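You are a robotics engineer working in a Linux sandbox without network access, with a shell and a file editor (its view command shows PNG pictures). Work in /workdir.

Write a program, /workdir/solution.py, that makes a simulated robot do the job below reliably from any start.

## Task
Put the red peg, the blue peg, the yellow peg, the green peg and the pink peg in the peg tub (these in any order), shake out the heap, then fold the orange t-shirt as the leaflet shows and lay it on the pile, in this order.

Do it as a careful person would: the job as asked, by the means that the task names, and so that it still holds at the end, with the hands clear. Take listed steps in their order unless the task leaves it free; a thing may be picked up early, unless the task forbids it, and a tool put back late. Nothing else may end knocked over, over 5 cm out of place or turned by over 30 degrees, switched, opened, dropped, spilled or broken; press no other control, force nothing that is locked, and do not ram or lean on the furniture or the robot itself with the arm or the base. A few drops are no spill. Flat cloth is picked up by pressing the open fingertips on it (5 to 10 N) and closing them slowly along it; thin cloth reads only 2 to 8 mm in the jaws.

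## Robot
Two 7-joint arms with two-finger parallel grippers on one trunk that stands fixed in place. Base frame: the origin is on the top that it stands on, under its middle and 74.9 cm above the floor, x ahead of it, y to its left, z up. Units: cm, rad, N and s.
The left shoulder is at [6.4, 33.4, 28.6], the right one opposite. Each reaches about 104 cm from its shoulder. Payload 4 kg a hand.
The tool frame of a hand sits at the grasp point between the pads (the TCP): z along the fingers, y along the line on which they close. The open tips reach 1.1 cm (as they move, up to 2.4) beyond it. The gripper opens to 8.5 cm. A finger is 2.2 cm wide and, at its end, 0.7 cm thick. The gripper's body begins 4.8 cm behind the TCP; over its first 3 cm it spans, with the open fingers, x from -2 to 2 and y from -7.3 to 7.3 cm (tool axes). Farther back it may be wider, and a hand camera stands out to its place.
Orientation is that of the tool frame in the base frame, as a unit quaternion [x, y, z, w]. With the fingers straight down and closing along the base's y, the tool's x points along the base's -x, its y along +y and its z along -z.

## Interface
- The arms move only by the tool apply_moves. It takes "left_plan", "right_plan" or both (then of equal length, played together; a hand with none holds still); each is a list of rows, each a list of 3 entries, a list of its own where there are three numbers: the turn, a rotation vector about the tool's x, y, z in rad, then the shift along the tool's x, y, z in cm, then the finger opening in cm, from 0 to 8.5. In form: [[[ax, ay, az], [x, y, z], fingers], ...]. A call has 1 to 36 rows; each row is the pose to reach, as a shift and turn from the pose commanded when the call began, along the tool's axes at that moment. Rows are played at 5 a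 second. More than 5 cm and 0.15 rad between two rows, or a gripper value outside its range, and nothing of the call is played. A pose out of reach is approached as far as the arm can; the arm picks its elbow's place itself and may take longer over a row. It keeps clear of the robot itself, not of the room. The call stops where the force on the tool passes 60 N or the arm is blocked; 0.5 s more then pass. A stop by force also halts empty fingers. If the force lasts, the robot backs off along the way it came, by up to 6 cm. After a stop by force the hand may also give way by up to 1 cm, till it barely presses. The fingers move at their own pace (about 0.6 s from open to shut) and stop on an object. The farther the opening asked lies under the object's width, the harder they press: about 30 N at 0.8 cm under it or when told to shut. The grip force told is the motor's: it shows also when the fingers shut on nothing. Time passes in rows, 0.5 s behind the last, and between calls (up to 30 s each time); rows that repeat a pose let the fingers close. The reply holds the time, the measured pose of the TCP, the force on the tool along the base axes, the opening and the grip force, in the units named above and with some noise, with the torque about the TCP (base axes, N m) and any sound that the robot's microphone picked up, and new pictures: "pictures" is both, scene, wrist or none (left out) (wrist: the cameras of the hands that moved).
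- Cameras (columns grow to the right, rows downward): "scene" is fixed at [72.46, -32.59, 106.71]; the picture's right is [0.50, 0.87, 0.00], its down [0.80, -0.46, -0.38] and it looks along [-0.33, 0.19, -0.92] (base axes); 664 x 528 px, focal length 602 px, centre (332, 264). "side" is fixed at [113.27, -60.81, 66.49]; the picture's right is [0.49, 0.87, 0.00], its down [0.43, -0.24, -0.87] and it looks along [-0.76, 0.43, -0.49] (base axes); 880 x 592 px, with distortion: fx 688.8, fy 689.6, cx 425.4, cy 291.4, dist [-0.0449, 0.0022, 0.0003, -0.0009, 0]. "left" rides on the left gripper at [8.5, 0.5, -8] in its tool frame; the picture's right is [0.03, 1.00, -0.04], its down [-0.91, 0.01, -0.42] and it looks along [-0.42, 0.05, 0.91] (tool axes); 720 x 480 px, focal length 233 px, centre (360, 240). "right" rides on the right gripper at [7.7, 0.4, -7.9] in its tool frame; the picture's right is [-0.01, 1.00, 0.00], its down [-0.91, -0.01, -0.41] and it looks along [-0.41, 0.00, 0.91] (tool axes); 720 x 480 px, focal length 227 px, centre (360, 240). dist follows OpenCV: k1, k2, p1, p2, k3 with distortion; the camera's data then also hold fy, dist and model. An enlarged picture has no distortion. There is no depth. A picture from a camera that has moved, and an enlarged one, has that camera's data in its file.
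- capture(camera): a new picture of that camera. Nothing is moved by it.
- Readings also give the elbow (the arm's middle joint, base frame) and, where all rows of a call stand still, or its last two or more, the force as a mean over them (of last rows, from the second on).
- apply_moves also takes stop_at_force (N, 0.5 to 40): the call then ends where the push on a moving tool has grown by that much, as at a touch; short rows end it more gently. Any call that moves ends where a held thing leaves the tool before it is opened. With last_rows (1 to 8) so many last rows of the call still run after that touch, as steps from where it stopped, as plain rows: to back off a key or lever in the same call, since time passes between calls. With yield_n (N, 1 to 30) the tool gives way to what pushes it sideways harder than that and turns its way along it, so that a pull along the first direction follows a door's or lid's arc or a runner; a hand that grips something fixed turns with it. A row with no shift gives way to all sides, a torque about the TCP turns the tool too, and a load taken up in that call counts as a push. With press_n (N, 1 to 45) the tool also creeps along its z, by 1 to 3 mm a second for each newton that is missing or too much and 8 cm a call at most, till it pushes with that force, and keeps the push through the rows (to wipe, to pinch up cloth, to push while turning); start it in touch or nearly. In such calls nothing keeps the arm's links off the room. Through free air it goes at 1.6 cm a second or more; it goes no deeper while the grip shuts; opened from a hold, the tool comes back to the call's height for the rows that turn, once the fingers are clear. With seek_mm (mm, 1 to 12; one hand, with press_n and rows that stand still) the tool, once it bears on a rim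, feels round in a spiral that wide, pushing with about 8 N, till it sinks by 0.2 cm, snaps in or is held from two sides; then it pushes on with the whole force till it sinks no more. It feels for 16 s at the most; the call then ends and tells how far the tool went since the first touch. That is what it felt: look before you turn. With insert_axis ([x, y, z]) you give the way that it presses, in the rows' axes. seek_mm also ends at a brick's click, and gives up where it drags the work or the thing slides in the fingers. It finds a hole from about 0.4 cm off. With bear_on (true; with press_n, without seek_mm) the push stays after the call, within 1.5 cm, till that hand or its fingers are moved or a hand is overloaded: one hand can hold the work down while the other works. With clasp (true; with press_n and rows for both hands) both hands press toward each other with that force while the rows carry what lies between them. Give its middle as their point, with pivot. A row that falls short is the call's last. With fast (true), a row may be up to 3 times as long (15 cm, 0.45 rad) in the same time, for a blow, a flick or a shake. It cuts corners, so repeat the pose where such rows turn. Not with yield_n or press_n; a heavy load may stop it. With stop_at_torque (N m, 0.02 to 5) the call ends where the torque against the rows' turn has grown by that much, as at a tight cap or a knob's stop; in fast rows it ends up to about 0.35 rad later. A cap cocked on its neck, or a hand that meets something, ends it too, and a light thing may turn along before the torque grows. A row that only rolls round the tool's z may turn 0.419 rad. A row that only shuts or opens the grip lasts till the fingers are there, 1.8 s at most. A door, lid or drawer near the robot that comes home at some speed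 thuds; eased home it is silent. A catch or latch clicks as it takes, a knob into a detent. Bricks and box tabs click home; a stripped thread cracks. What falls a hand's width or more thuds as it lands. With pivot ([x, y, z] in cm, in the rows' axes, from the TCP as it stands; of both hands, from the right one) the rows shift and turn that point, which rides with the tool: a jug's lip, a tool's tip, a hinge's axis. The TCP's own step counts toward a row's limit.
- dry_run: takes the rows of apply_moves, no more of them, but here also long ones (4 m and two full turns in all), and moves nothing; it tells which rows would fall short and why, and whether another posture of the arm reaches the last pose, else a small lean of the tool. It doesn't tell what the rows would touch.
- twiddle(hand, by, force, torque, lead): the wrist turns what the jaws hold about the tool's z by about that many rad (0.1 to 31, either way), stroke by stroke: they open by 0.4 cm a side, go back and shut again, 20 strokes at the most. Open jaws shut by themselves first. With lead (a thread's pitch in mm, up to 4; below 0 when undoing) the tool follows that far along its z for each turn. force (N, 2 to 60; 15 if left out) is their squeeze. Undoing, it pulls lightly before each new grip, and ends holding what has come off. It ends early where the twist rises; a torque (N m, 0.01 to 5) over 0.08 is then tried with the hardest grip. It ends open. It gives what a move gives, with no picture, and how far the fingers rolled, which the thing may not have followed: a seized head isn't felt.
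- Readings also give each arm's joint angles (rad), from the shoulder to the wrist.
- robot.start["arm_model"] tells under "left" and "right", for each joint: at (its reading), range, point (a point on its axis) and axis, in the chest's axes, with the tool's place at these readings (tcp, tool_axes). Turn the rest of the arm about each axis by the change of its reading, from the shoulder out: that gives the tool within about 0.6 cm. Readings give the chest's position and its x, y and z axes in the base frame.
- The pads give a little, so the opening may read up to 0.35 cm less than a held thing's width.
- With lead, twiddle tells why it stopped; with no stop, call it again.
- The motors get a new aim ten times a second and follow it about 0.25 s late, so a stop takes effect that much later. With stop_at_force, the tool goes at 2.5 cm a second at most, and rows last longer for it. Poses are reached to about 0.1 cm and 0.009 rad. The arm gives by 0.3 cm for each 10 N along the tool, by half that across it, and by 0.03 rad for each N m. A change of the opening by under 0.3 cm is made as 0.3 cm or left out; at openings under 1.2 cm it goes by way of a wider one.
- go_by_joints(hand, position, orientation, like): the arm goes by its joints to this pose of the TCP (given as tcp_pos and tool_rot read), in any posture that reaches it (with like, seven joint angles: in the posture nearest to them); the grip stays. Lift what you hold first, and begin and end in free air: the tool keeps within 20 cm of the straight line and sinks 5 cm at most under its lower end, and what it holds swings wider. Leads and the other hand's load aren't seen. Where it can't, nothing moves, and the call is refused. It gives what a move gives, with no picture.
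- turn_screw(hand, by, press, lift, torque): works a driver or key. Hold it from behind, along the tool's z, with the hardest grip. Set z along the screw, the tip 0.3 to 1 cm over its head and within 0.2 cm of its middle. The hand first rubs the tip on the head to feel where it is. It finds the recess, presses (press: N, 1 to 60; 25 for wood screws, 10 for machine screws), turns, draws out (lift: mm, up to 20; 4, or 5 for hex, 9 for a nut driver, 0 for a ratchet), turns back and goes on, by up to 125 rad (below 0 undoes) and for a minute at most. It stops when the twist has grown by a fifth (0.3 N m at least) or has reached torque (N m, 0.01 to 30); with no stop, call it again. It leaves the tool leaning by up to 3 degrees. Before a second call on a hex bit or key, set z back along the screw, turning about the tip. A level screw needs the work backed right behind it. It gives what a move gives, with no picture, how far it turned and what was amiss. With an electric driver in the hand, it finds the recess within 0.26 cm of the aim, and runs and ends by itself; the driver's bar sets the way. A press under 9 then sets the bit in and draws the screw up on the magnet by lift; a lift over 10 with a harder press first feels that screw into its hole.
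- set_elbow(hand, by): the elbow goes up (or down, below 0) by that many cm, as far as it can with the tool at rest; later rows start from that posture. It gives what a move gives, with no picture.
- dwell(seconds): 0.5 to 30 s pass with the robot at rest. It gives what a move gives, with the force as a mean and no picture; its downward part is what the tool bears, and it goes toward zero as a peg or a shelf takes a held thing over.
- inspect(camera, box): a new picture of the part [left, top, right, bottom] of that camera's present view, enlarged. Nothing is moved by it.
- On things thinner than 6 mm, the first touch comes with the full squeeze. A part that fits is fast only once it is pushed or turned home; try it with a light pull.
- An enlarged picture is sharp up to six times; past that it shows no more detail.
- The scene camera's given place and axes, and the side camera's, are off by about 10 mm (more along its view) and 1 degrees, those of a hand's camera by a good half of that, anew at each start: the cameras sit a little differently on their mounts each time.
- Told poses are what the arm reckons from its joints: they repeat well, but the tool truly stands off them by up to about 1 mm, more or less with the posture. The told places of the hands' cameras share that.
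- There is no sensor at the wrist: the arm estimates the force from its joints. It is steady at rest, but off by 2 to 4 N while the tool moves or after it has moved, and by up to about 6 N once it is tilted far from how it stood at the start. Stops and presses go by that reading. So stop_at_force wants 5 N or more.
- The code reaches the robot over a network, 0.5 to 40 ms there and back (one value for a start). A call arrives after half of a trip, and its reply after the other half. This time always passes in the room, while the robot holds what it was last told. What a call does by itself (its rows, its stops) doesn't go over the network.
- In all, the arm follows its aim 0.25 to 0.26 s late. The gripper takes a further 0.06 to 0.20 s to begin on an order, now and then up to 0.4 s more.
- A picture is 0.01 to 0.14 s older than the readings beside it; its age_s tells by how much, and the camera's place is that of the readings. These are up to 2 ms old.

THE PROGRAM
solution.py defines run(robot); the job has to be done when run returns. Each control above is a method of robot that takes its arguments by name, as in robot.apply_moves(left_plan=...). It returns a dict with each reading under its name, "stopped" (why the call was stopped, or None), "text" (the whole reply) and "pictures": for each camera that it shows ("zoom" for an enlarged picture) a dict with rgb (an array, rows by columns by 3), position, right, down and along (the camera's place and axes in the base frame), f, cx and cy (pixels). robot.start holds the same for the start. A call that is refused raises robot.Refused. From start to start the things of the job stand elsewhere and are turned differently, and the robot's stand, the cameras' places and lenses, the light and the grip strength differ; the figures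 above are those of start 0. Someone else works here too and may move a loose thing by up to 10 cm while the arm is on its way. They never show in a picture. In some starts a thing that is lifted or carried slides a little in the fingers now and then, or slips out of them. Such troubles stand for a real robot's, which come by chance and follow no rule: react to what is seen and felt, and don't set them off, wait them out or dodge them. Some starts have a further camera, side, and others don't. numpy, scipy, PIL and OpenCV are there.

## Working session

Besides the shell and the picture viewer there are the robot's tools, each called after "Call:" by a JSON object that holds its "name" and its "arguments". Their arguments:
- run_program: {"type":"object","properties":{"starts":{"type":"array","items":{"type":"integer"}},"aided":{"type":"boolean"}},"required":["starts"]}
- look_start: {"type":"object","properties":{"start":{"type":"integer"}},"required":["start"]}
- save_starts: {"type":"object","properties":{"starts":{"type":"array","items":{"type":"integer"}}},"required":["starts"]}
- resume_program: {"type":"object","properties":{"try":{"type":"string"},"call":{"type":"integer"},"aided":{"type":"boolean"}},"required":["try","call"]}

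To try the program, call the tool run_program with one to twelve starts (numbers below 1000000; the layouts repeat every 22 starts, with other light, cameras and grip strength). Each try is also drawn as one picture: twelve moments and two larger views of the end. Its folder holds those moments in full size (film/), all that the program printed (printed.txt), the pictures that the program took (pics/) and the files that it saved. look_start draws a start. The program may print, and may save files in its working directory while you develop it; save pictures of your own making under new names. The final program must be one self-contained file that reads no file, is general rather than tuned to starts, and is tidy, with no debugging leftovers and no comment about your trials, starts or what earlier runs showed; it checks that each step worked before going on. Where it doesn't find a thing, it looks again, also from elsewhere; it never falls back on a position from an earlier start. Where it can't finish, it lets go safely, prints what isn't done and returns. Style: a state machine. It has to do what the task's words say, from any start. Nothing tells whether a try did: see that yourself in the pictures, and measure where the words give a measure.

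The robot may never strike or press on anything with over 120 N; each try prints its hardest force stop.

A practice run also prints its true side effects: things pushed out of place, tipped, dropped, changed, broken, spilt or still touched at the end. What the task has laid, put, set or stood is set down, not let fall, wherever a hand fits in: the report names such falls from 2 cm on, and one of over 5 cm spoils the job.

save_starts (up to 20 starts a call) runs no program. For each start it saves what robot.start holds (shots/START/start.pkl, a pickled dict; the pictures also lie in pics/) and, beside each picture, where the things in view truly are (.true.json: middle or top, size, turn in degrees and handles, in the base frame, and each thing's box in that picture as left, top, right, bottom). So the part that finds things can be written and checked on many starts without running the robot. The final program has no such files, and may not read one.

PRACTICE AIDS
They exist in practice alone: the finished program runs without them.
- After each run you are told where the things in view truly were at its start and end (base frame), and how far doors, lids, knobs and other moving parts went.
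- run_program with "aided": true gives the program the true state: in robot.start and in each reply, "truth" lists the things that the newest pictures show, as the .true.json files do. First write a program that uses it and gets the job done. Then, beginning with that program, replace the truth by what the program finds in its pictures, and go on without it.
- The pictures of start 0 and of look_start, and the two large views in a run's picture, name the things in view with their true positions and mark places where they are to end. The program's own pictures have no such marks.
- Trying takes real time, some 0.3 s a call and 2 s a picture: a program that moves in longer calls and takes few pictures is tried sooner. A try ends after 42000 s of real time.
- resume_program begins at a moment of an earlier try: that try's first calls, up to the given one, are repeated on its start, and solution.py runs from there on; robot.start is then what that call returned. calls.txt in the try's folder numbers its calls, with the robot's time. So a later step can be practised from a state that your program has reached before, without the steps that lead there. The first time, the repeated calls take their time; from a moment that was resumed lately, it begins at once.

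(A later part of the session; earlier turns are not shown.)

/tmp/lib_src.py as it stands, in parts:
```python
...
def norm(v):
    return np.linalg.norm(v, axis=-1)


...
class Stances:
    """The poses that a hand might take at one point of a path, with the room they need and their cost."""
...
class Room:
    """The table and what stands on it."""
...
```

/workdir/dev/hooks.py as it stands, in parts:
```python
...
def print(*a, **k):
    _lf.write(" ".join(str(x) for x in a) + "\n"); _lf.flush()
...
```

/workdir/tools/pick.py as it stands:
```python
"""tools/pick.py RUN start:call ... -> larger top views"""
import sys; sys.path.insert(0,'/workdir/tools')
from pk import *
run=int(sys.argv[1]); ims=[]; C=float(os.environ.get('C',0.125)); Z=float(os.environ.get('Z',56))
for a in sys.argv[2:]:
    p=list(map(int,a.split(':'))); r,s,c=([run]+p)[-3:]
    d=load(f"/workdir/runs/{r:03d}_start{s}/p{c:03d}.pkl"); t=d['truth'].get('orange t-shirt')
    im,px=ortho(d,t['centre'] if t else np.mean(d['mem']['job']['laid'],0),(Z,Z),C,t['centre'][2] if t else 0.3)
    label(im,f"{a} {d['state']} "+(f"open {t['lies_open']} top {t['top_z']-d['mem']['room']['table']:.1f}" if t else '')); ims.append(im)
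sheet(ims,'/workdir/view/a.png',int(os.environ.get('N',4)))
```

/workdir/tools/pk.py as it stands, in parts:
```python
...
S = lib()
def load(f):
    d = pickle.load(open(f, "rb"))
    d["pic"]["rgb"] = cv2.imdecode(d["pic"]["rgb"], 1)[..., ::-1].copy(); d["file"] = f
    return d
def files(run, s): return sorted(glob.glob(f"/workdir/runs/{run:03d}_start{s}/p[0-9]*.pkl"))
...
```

View /workdir/view/a.png

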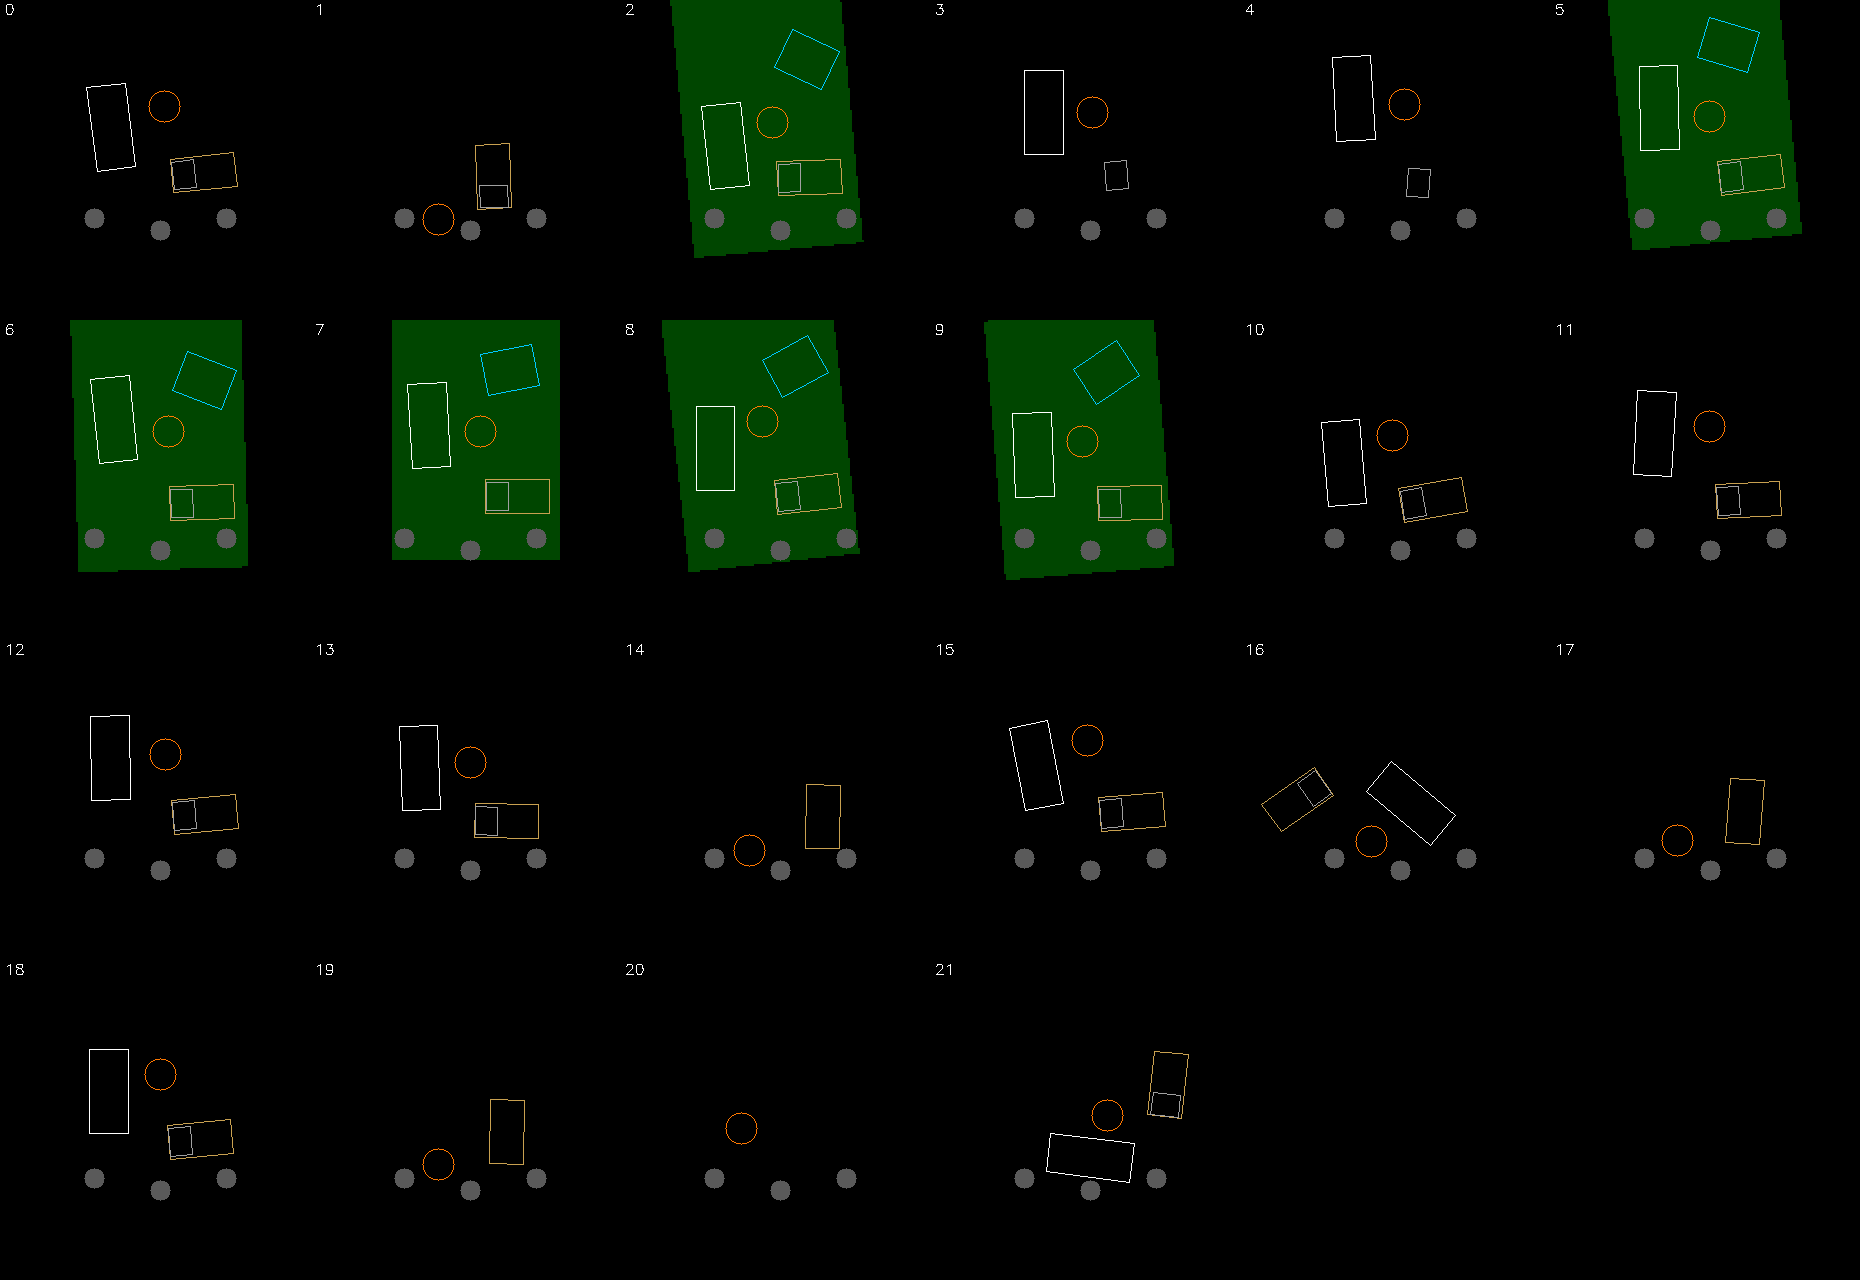

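```bash
cd /workdir && python3 - <<'EOF'
import sys; sys.path.insert(0,'/workdir/tools')
from pk import *
for s in (0,3,4,5,6,7,8,9,10,13,21,17):
    last=None; out=[]
    for f in files(27,s):
        d=pickle.load(open(f,'rb')); t=d['truth']
        try: cur=[(*t[n]['centre'][:2],t[n]['yaw']) for n in ('pile board','folded blue t-shirt','folded cream t-shirt')]
        except KeyError: continue
        if last is None or np.abs(np.array(cur)-last).max()>1.1: out.append(f[-7:-4]+' '+' '.join('(%.1f,%.1f,%d)'%c for c in cur)); last=np.array(cur)
    print(s,' | '.join(out[:4]))
EOF
for s in 5 6 10; do echo "## $s"; sed -n '/== lay_on_pile/,$p' runs/027_start$s/log.txt | grep -v "captu\|inspect\|go_by" | sed -E 's/\[[0-9]+s\] t=[0-9.]+ //; s/^ +//; s/ sw[0-9]+//g' | cut -c1-200; done; ls runs/027_start10 | grep -v pkl; tail -5 runs/027_start10/printed.txt
```

```text
0 018 (95.4,-11.2,19) (95.1,-11.0,18) (94.9,-11.2,21) | 202 (95.4,-11.1,19) (96.0,-11.1,15) (94.4,-12.7,14) | 250 (77.5,1.0,52) (78.9,1.4,48) (77.5,-0.9,47) | 280 (77.5,1.0,52) (78.9,1.4,48) (77.5,-1.3,51)
3 018 (94.4,-11.9,18) (94.1,-11.7,17) (93.9,-11.9,19)
4 018 (92.2,-24.3,-29) (92.0,-24.6,-30) (91.8,-24.0,-28)
5 019 (92.9,-9.1,-17) (92.9,-9.4,-18) (92.5,-8.9,-16) | 272 (71.6,-16.0,-35) (71.6,-16.4,-36) (71.3,-15.5,-33) | 291 (93.7,-9.0,-12) (94.0,-9.1,-14) (93.2,-8.7,-11)
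6 018 (85.0,-22.0,-21) (85.0,-22.2,-22) (84.6,-21.7,-19) | 280 (66.2,-19.6,-35) (66.5,-20.1,-38) (66.2,-19.2,-35) | 299 (86.1,-22.0,-16) (86.6,-22.1,-18) (85.9,-21.6,-15)
7 019 (90.2,-19.6,11) (89.8,-19.3,9) (89.6,-19.6,12) | 176 (90.2,-19.6,11) (90.4,-19.4,9) (86.9,-18.6,18) | 191 (90.7,-19.4,10) (91.4,-19.2,7) (88.2,-20.0,4) | 199 (90.7,-19.4,10) (92.1,-18.8,8) (88.7,-19.5,7)
8 018 (92.1,-7.3,29) (92.5,-7.2,28) (91.6,-7.5,31) | 171 (94.2,-7.2,26) (95.0,-7.2,26) (91.6,-7.9,30) | 183 (94.2,-7.2,26) (95.1,-7.2,25) (93.1,-7.2,28) | 194 (94.2,-7.2,26) (95.5,-7.2,25) (93.9,-7.5,24)
9 018 (89.0,-8.1,34) (89.6,-8.0,33) (88.5,-8.3,35) | 151 (89.0,-8.1,34) (89.7,-7.9,33) (89.2,-7.9,33) | 177 (86.6,-9.0,34) (87.1,-8.9,32) (86.7,-8.8,33) | 406 (86.0,-10.6,32) (86.8,-10.5,30) (86.5,-10.4,30)
10 018 (83.8,-11.4,-17) (83.7,-11.7,-18) (83.3,-11.1,-16) | 170 (82.6,-13.2,-15) (82.7,-13.7,-17) (82.0,-13.1,-15) | 220 (82.3,-14.4,-12) (82.7,-14.9,-13) (81.7,-14.4,-11) | 257 (67.6,-15.0,-39) (68.6,-14.9,-52) (67.9,-13.7,-50)
13 018 (99.0,-13.4,5) (98.8,-13.1,4) (98.5,-13.3,7) | 207 (72.4,-7.8,5) (72.3,-7.5,3) (71.9,-7.7,6) | 255 (68.7,-13.6,-2) (72.3,-7.5,3) (65.9,-16.8,-8) | 271 (68.2,-13.3,-2) (72.3,-7.5,3) (63.1,-14.3,-18)
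21 010 (57.3,31.2,92) (57.0,31.0,90) (57.2,30.7,93)
17 010 (37.5,46.0,100) (37.3,45.7,99) (37.5,45.5,101) | 263 (28.4,55.0,117) (28.3,55.6,116) (28.5,54.5,119)
## 5
== lay_on_pile t=497.8 c272
c273 apply_m6 R[37.9,-8.5,34.7] h-15 l[7,-12] o4.0 F[-2,-1,0]
c276 apply_m11 L[55.6,-2.1,4.9] h88 l[-1,-19] o5.57 F[0,-2,-0] R[55.9,-15.2,5] h-62 l[0,0] o5.5 F[0,-1,0]
c277 apply_m4 L[55.7,-1.9,0.4] h88 l[-1,-19] o5.57 F[1,-1,2] R[55.6,-15.1,0.3] h-62 l[0,-0] o5.5 F[-1,-0,0]
c278 apply_m1 L[54,-1.7,0.8] h88 l[-1,-19] o0.64 F[1,-2,7] R[54.4,-15.7,0.5] h-62 l[-0,-0] o0.29 F[-1,-0,-0]
c279 apply_m36 L[67.2,-9.6,16.5] h105 l[18,-28] o0.58 F[1,-1,-1] R[78.3,-16.7,17] h-15 l[25,7] o0.26 F[-3,-1,2]
c280 apply_m6 L[60.9,-19.1,6.4] h103 l[5,-24] o0.58 F[2,-1,1] R[72.2,-26.3,6.4] h-17 l[12,-4] o0.26 F[-3,0,0]
c281 apply_m1 L[60.9,-19.2,6.3] h103 l[5,-24] o4.45 F[0,-1,-0] R[72.2,-26.3,6.3] h-18 l[12,-4] o4.45 F[-2,-0,0]
c282 apply_m2 L[60.9,-19.1,13.6] h103 l[6,-27] o4.48 F[-0,-1,-1] R[72.1,-26.3,13.5] h-18 l[13,-4] o4.45 F[-2,-0,0]
== check_pile t=519.0 c282
c283 apply_m14 L[42.1,44,36] h45 l[0,0] o4.48 F[-0,-1,0] R[65.5,-10.9,35] h-30 l[12,3] o4.16 F[-1,-0,-1]
M c285 check_pile length=22.8 width=18 dv=-1.54 du=-0.0562 turn=-9.4 at [45.0, -8.0] 178 open 0.26
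== return_pile t=522.7 c285
== slide_pile t=522.7 c285
c286 apply_m12 L[74.5,2.5,8.5] h-33 l[18,-11] o0.0 F[0,-1,4] R[56.4,-25.7,8.1] h-32 l[-0,0] o0.0 F[0,-1,0]
c287 apply_m5 L[72.8,0.7,-0.1] h-32 l[11,-8] o0.0 F[-0,-0,0] R[57.7,-23.9,0.3] h-32 l[-0,-0] o0.0 F[-0,-1,0]
c288 apply_m20 L[88.5,6,0.2] h-13 l[34,-8] o0.0 F[0,6,-2] R[83,-20.5,0.2] h-15 l[13,-4] o0.0 F[-4,-8,2]
c289 apply_m4 L[89,8.3,9] h-12 l[34,-8] o0.0 F[0,-1,-1] R[82.5,-22.9,9.1] h-11 l[14,-2] o0.0 F[-1,1,-1]
pile [92.6, -8.7] 78.3 true [93.2, -8.7, 3.9] -11.0
c290 apply_m13 L[41.9,43.9,35.8] h-15 l[0,0] o3.01 F[-1,-0,0] R[74.5,-6.7,34.3] h-15 l[31,23] o4.0 F[-0,0,2]
== stop t=537.3 c292
== clear_hands t=537.3 c292
c293 apply_m1 L[41.9,43.9,36.1] h-15 l[0,0] o4.0 F[-1,0,0] R[74.4,-6.7,34.8] h-15 l[31,23] o4.0 F[-1,0,1]
c294 apply_m2 L[41.9,43.9,36.2] h-15 l[0,0] o4.0 F[-1,0,0] R[74.4,-6.6,34.8] h-15 l[31,23] o4.0 F[-2,-1,1]
END t=544.8 real=3823 cpu=32
## 6
== lay_on_pile t=515.0 c280
c281 apply_m5 R[33.8,-9.2,35.1] h-15 l[8,-12] o4.03 F[2,-4,0]
c284 apply_m11 L[51.2,-2.2,5] h-58 l[7,-11] o5.55 F[-0,-1,-0] R[50.7,-15.4,4.9] h-74 l[0,-0] o5.52 F[1,-1,-2]
c285 apply_m4 L[51.2,-2.2,0.6] h-59 l[7,-11] o5.61 F[-0,0,5] R[50.9,-15.3,0.7] h-73 l[-0,0] o5.61 F[1,-3,5]
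c286 apply_m1 L[49.8,-3.1,1] h-59 l[7,-11] o0.81 F[-3,-3,13] R[49.4,-15.7,1] h-73 l[-0,0] o0.87 F[-1,-3,15]
c287 apply_m36 L[60.3,-16.3,12.2] h-15 l[28,-10] o0.71 F[2,-2,0] R[70.4,-24.1,12.5] h-30 l[10,2] o0.78 F[-2,1,0]
c288 apply_m4 L[55.7,-22.7,6.5] h-20 l[29,-11] o0.78 F[3,0,2] R[66.7,-30.3,6.4] h-35 l[0,0] o0.78 F[1,2,2]
c289 apply_m1 L[55.4,-22.8,6.4] h-20 l[29,-11] o4.56 F[0,-1,0] R[66.7,-30.3,6.3] h-35 l[0,-0] o4.5 F[2,1,-0]
c290 apply_m2 L[55.3,-22.8,13.5] h-20 l[33,-12] o4.56 F[-0,-0,-0] R[66.6,-30.3,13.5] h-35 l[0,-0] o4.5 F[1,-0,-1]
== check_pile t=537.2 c290
c291 apply_m13 L[42,44,35.9] h-15 l[0,-0] o4.56 F[-0,-1,-2] R[60,-14.4,35] h-30 l[12,3] o4.15 F[0,0,-0]
M c293 check_pile length=21 width=19.4 dv=-1.09 du=0.181 turn=0.0427 at [41.0, -9.0] 182 open 0.27
== return_pile t=542.4 c293
== slide_pile t=542.4 c293
c294 apply_m12 L[69.7,-1.3,8.2] h-34 l[17,-12] o0.0 F[1,-1,-1] R[50.7,-29,8.2] h-34 l[-0,-0] o0.0 F[1,-1,-0]
c295 apply_m5 L[68.6,-3.3,0.4] h-34 l[12,-8] o0.0 F[1,0,-1] R[52.1,-27.2,0.4] h-34 l[-0,-0] o0.0 F[0,-2,1]
c296 apply_m18 L[82.4,-6.9,0.3] h-18 l[27,-8] o0.0 F[0,9,0] R[75.1,-32.9,0.5] h-18 l[6,-3] o0.0 F[-4,-7,2]
c297 apply_m4 L[83,-4.6,8.9] h-16 l[27,-8] o0.0 F[0,-1,-0] R[74.4,-35.2,8.9] h-15 l[7,-1] o0.0 F[0,-2,-1]
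pile [85.5, -21.8] 74.4 true [85.9, -21.6, 4.0] -15.0
c298 apply_m13 L[42,44,35.8] h-15 l[0,-0] o3.04 F[-0,-1,0] R[73.1,-20.2,33.4] h-15 l[24,3] o4.0 F[1,-0,-0]
== stop t=557.8 c300
== clear_hands t=557.8 c300
c301 apply_m1 L[42,44,36] h-15 l[0,-0] o4.03 F[-1,-0,-1] R[73,-20.2,33.9] h-15 l[24,3] o4.0 F[0,-2,0]
c302 apply_m2 L[42,44.1,36.1] h-15 l[0,-0] o4.03 F[-1,-1,-1] R[72.9,-20.2,33.9] h-15 l[24,3] o4.0 F[-0,-1,1]
END t=564.9 real=3987 cpu=32
## 10
== lay_on_pile t=472.9 c257
c258 apply_m9 L[41.9,10,35.7] h-30 l[0,-0] o4.03 F[-1,-0,2] R[41.8,-44,36] h-45 l[-0,0] o4.03 F[0,0,-1]
c261 apply_m8 L[55.6,-3,4.9] h0 l[-7,0] o5.51 F[-1,-3,1] R[42.5,-3.6,4.9] h-30 l[0,-0] o5.54 F[-0,0,0]
c262 apply_m4 L[55.6,-3.2,0.6] h0 l[-6,0] o5.61 F[-2,-1,7] R[42.5,-3.4,0.6] h-29 l[0,1] o5.61 F[1,-0,6]
c263 apply_m1 L[55.8,-1.7,0.9] h0 l[-6,-0] o0.82 F[-1,-2,10] R[43.4,-2,1] h-29 l[1,1] o0.73 F[1,3,14]
c264 apply_m36 L[73.9,0.1,25.2] h105 l[26,-28] o0.73 F[3,-2,-0] R[82.3,-9.9,24.9] h75 l[33,10] o0.63 F[-4,1,-0]
c265 apply_m11 L[57.2,-14.3,6.4] h101 l[5,-25] o0.73 F[2,-3,2] R[65.6,-24.4,6.5] h85 l[0,0] o0.63 F[-2,2,4]
c266 apply_m1 L[56.7,-14.6,6.4] h101 l[5,-25] o4.52 F[-1,-0,1] R[65.6,-24.6,6.3] h85 l[0,-0] o4.55 F[-0,-0,1]
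c267 apply_m2 L[56.7,-14.4,13.6] h100 l[5,-27] o4.52 F[-0,-1,1] R[65.6,-24.6,13.6] h85 l[-0,0] o4.55 F[-0,1,-0]
== check_pile t=496.6 c267
c268 apply_m14 L[42,44,36] h30 l[0,-0] o4.52 F[-1,-1,2] R[67.7,-21.7,35.3] h75 l[11,3] o4.16 F[-1,-1,-0]
M c270 check_pile length=22.6 width=18.4 dv=-0.0546 du=-0.815 turn=0.99 at [49.0, 6.0] 90 open 0.27
== return_pile t=500.2 c270
== slide_pile t=500.2 c270
c271 apply_m15 L[76,2.5,8.2] h-50 l[14,-16] o0.0 F[-1,-0,2] R[50.7,-19.3,8.1] h-50 l[0,-0] o0.0 F[-1,0,1]
c272 set_elb R[50.8,-19.2,8.1] h-50 l[0,0] o0.0 F[-1,-1,-1]
c273 apply_m6 L[74.4,1,0.3] h-50 l[9,-11] o0.0 F[-1,-1,2] R[52.6,-17.8,0.8] h-50 l[0,-0] o0.0 F[-1,1,11]
c274 apply_m19 L[75,-1.2,0.6] h-8 l[21,-2] o0.0 F[0,6,5] R[74.7,-26.1,0.8] h-8 l[-0,-1] o0.0 F[-3,-6,14]
c275 apply_m5 L[74.9,2.6,8.7] h-1 l[21,-1] o0.0 F[-0,-1,2] R[74.5,-29.8,7.9] h-0 l[7,1] o0.0 F[-1,-0,-0]
pile [81.8, -13.7] 89.3 true [81.3, -15.6, 3.9] 3.0
c276 apply_m12 L[42,43.9,36.1] h-0 l[0,-0] o2.97 F[1,-2,1] R[69.5,-14.4,33.1] h0 l[24,6] o4.03 F[0,-0,0]
== stop t=517.1 c278
== clear_hands t=517.1 c278
c279 apply_m1 L[42,43.9,36.3] h-0 l[0,-0] o4.09 F[1,-1,1] R[69.4,-14.4,33.5] h0 l[23,6] o4.03 F[-1,-1,-1]
c280 apply_m2 L[42,43.9,36.4] h-0 l[0,-0] o4.09 F[1,-1,1] R[69,-14.6,34] h0 l[23,6] o4.03 F[-0,0,-1]
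END t=523.2 real=3914 cpu=32
calls.txt
film
film.png
log.txt
pics
printed.txt
solution.py
```

```bash
cd /workdir && C=0.14 Z=56 python3 tools/pick.py 27 0:190 4:182 5:157 5:218 6:231 7:215 8:207 9:383 10:209 13:147 21:275 5:169
```

```text
/workdir/view/a.png (1200, 1600, 3)
```

View /workdir/view/a.png

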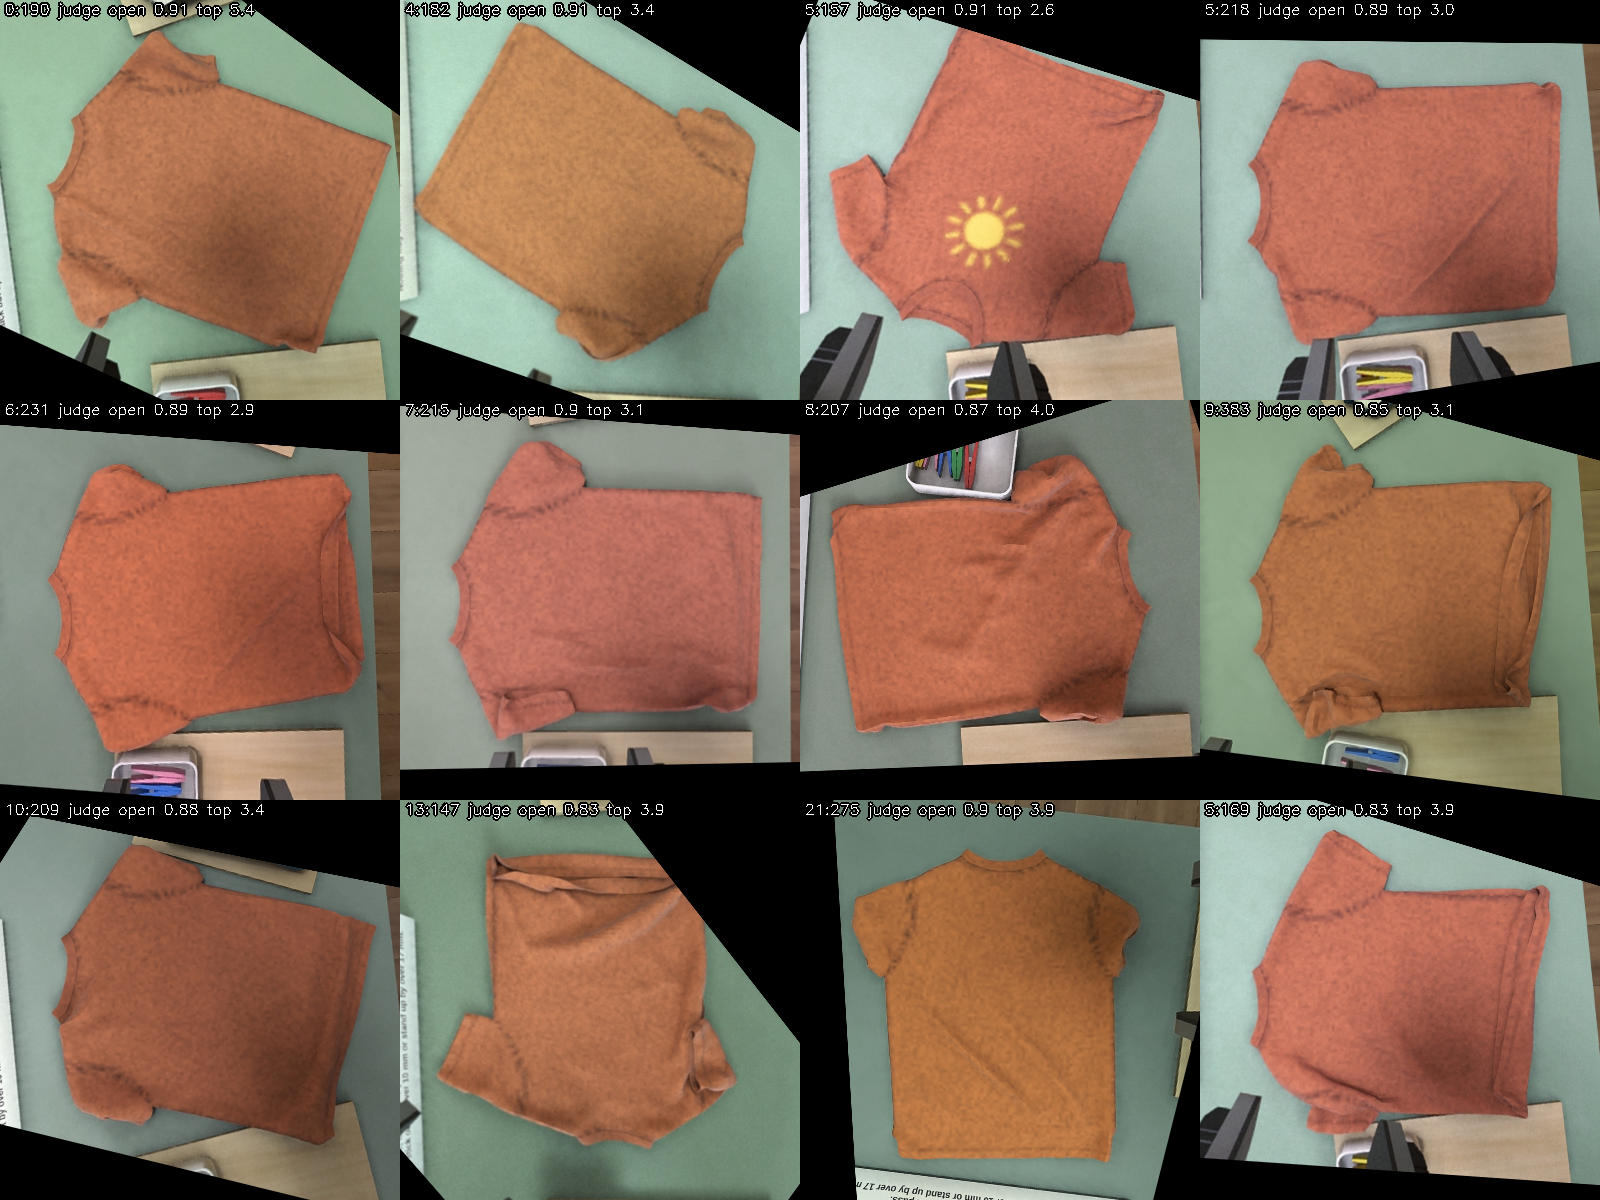

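```bash
cd /workdir && cat > tools/gaps.py <<'EOF'
import sys,re; sys.path.insert(0,'/workdir/tools')
from pk import *
r=S.Room()
names=['tcp','b11','b17','b24','wrist','f','f','kn','kn','cam','plug','br','br','fa1','fa2','fa3','elbow','ua1','ua2','ua3']
def poses(l):
    o={}
    for m in re.finditer(r'([LR])\[([^\]]*)\] h(\S+) l\[([^\]]*)\] o(\S+) F\S+ sw(\d+)',l):
        o['left' if m[1]=='L' else 'right']=(np.array([*map(float,m[2].split(',')),np.radians(float(m[3])),*np.radians(list(map(float,m[4].split(',')))),float(m[5])]),int(m[6]))
    return o
ok=[]
for run in map(int,sys.argv[1:]):
  for f in sorted(glob.glob(f'/workdir/runs/{run:03d}_start*/log.txt')):
    prev=-9
    for l in open(f):
        p=poses(l)
        if len(p)<2: continue
        a,b=(S.Stances(h,p[h][0][None],0.0,r) for h in S.HANDS)
        g=S.norm(a.balls[0][:,None]-b.balls[0])-a.radii[:,None]-b.radii
        i,j=np.unravel_index(g.argmin(),g.shape); c=int(l.split()[0][1:])
        txt=f"{f.split('_start')[1][:-8]}:{c} gap {g.min():.1f} {names[i]}-{names[j]} sw {p['left'][1]},{p['right'][1]}"
        if 'other arm' in l:
            if c-prev>3: print('MEET',txt)
            prev=c
        else: ok.append((g.min(),txt))
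for g,t in sorted(ok)[:22]: print('  ok',t)
EOF
python3 tools/gaps.py 27
```

```text
MEET 0:261 gap -0.2 wrist-fa3 sw 1,6
MEET 13:218 gap 1.2 br-fa1 sw 21,2
MEET 17:267 gap 0.4 b11-kn sw 5,7
MEET 17:281 gap 0.2 tcp-f sw 4,1
MEET 17:295 gap 0.1 plug-b11 sw 4,1
MEET 17:309 gap 0.1 tcp-f sw 3,0
MEET 17:323 gap -1.2 kn-b11 sw 11,1
MEET 17:337 gap -0.9 kn-b11 sw 11,1
MEET 17:354 gap -1.0 kn-b11 sw 11,1
MEET 17:368 gap -1.1 kn-b11 sw 11,1
MEET 17:382 gap -0.6 b11-cam sw 10,4
MEET 17:396 gap -1.2 kn-b11 sw 12,1
MEET 17:410 gap -1.2 kn-b11 sw 11,1
MEET 17:427 gap -1.0 kn-b11 sw 12,1
MEET 3:141 gap 4.2 b24-ua1 sw 4,5
MEET 4:207 gap 6.6 wrist-fa2 sw 19,7
MEET 4:330 gap 4.2 b17-fa3 sw 3,0
MEET 7:293 gap -0.2 f-b17 sw 5,1
  ok 17:369 gap -0.6 kn-b11 sw 11,1
  ok 17:397 gap -0.6 kn-b11 sw 11,1
  ok 17:355 gap -0.5 kn-b11 sw 11,1
  ok 17:413 gap -0.5 b11-cam sw 6,2
  ok 17:324 gap -0.5 kn-b11 sw 11,1
  ok 17:428 gap -0.4 kn-b11 sw 11,1
  ok 17:338 gap -0.4 kn-b11 sw 11,1
  ok 17:383 gap -0.3 b11-cam sw 10,4
  ok 0:262 gap -0.3 wrist-fa3 sw 1,6
  ok 7:294 gap -0.1 f-b17 sw 5,1
  ok 17:296 gap -0.1 plug-b11 sw 4,1
  ok 7:296 gap 0.2 kn-b17 sw 5,1
  ok 17:268 gap 0.3 plug-b11 sw 4,7
  ok 0:264 gap 0.4 wrist-fa3 sw 1,7
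  ok 17:282 gap 0.6 kn-kn sw 4,1
  ok 0:259 gap 0.7 wrist-fa2 sw 1,4
  ok 6:286 gap 0.7 cam-b11 sw 2,7
  ok 10:244 gap 0.7 plug-plug sw 1,5
  ok 10:263 gap 0.8 b11-cam sw 1,5
  ok 17:310 gap 0.8 kn-kn sw 3,1
  ok 13:213 gap 0.9 cam-plug sw 2,5
  ok 10:245 gap 0.9 plug-plug sw 1,5
```

```bash
cd /workdir && ls runs/027_start6/film; python3 - <<'EOF'
import cv2,glob,numpy as np
for f in sorted(glob.glob('/workdir/runs/027_start6/film/*'))[-4:]:
    im=cv2.imread(f); print(f,None if im is None else im.shape)
im=cv2.imread('/workdir/runs/027_start6/film.png'); print(im.shape)
o=[cv2.imread(f'/workdir/runs/027_start{s}/film.png') for s in (6,10)]
h=im.shape[0]
cv2.imwrite('/workdir/view/a.png',np.vstack([i[int(i.shape[0]*0.6):] for i in o]))
EOF
```

```text
00_0s.png
01_29s.png
02_53s.png
03_86s.png
04_115s.png
05_144s.png
06_180s.png
07_225s.png
08_281s.png
09_366s.png
10_456s.png
11_565s.png
/workdir/runs/027_start6/film/08_281s.png (400, 640, 3)
/workdir/runs/027_start6/film/09_366s.png (400, 640, 3)
/workdir/runs/027_start6/film/10_456s.png (400, 640, 3)
/workdir/runs/027_start6/film/11_565s.png (400, 640, 3)
(1000, 1280, 3)
```

View /workdir/view/a.png

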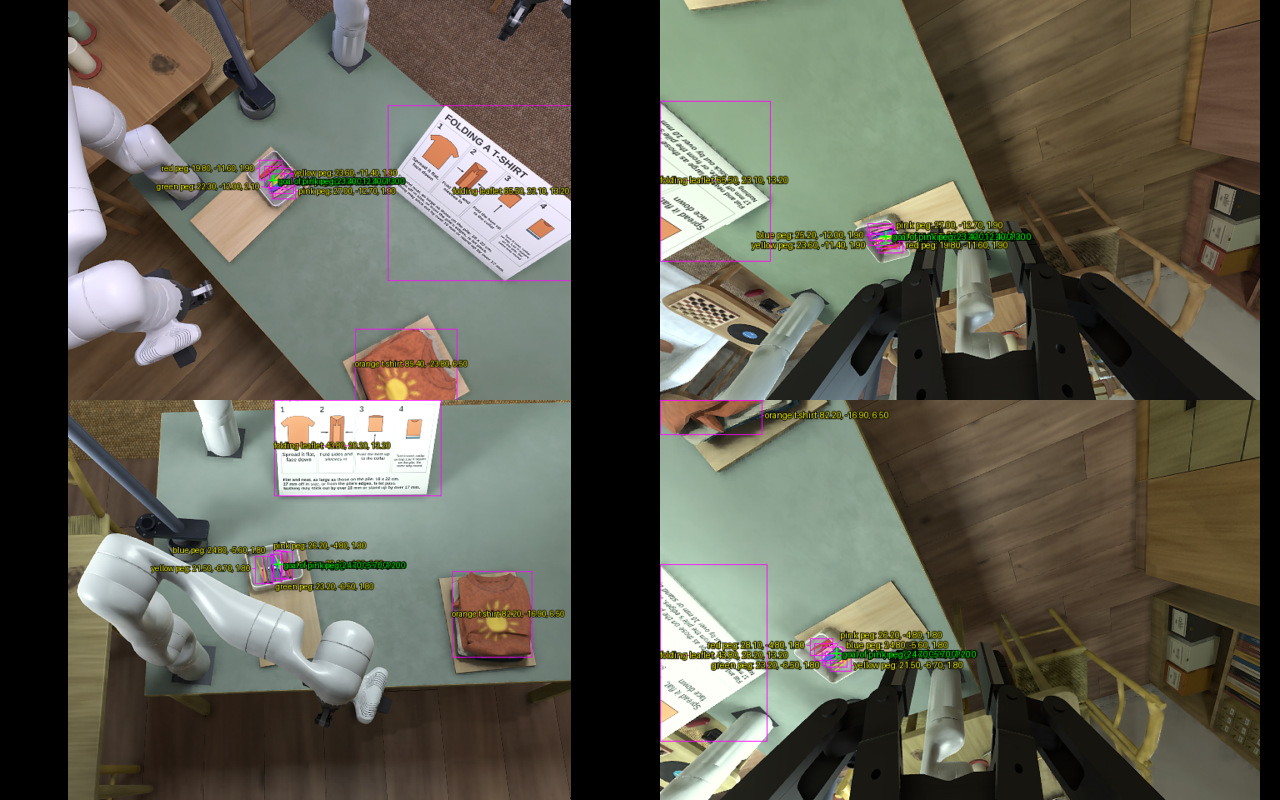

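```bash
cd /workdir && mkdir -p bak && cp -r dev/src bak/src27 && grep -h -B1 "set_elb" runs/027_start*/log.txt | grep -o "set_elb.*" | grep -o "sw[0-9]*" | sort | uniq -c | sort -k2.3n | tr '\n' ' '; echo; grep -h -o " sw[0-9]*" runs/027_start*/log.txt | sort | uniq -c | sort -k2.4n | head -14 | tr '\n' ' '; echo; grep -h -B1 "set_elb" runs/027_start{5,10,8}/log.txt | cut -c1-150 | head -12; grep -c go_by runs/027_start{5,6,10}/log.txt; sed -n '/^   c79 /,/^   c81 /p' runs/027_start6/log.txt | cut -c1-330
```

```text
      1 sw11       2 sw10       2 sw14       3 sw15       4 sw2       4 sw8       6 sw1      12 sw7      14 sw4      20 sw3      35 sw6      36 sw5 
      1  sw21       1  sw22       1  sw27       1  sw32       2  sw25       3  sw20      12  sw19      15  sw16      19  sw12      20  sw15      21  sw14      21  sw18      24  sw17      26  sw13 
   c12 [30s] t=26.2 apply_m8 L[42,44,36] h-45 l[-0,-0] o4.03 F[-1,-0,0] sw18 R[69.6,-14.7,2.8] h60 l[-0,-0] o0.0 F[0,-0,1] sw13
   c13 [33s] t=28.5 set_elb R[69.4,-14.7,2.5] h60 l[-0,-0] o0.0 F[2,-0,-0] sw3
   c14 [36s] t=31.0 set_elb L[42,44,36] h-45 l[-0,-0] o4.03 F[-0,-1,0] sw5
--
   c17 [43s] t=38.5 apply_m8 R[75.4,-12.9,18.9] h-15 l[27,-7] o4.0 F[-2,-1,1] sw13
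   c18 [45s] t=40.3 set_elb R[75.3,-12.9,19.1] h-15 l[27,-7] o4.0 F[-2,-1,2] sw6
--
   c22 [55s] t=48.9 apply_m7 L[22.4,-22.5,9.9] h-79 l[0,0] o4.03 F[0,-1,1] sw16
   c23 [57s] t=51.1 set_elb L[22.4,-22.4,10] h-79 l[0,-0] o4.03 F[-1,-1,1] sw3
--
   c43 [94s] t=81.3 apply_m7 L[24.5,-5.7,11.8] h6 l[0,-0] o1.66 F[0,0,0] sw11
   c44 [96s] t=82.7 set_elb L[24.5,-5.7,11.9] h6 l[1,-0] o1.66 F[-0,-0,0] sw5
runs/027_start5/log.txt:4
runs/027_start6/log.txt:11
runs/027_start10/log.txt:4
   c79 [150s] t=131.0 apply_m7 R[16.2,-23,27.3] h-0 l[8,-12] o4.03 F[3,1,-0] sw6
   c80 [151s] t=131.0 capture
== take_peg t=131.0 c80
   c81 [153s] t=132.6 apply_m9 R[15.7,-27.5,23.6] h-30 l[9,3] o4.03 F[1,-0,-2] sw3 !! right hand out of reach: row 4 (row 4: the arm would meet the robot's body; short by 3.1 cm and 0.297 rad) qL[0.077, 0.15, 0.449, 1.463, -0.063, 1.543, 1.155] qR[0.515, -0.62, -0.03, 2.395, 0.024, 1.211, -1.061]
```

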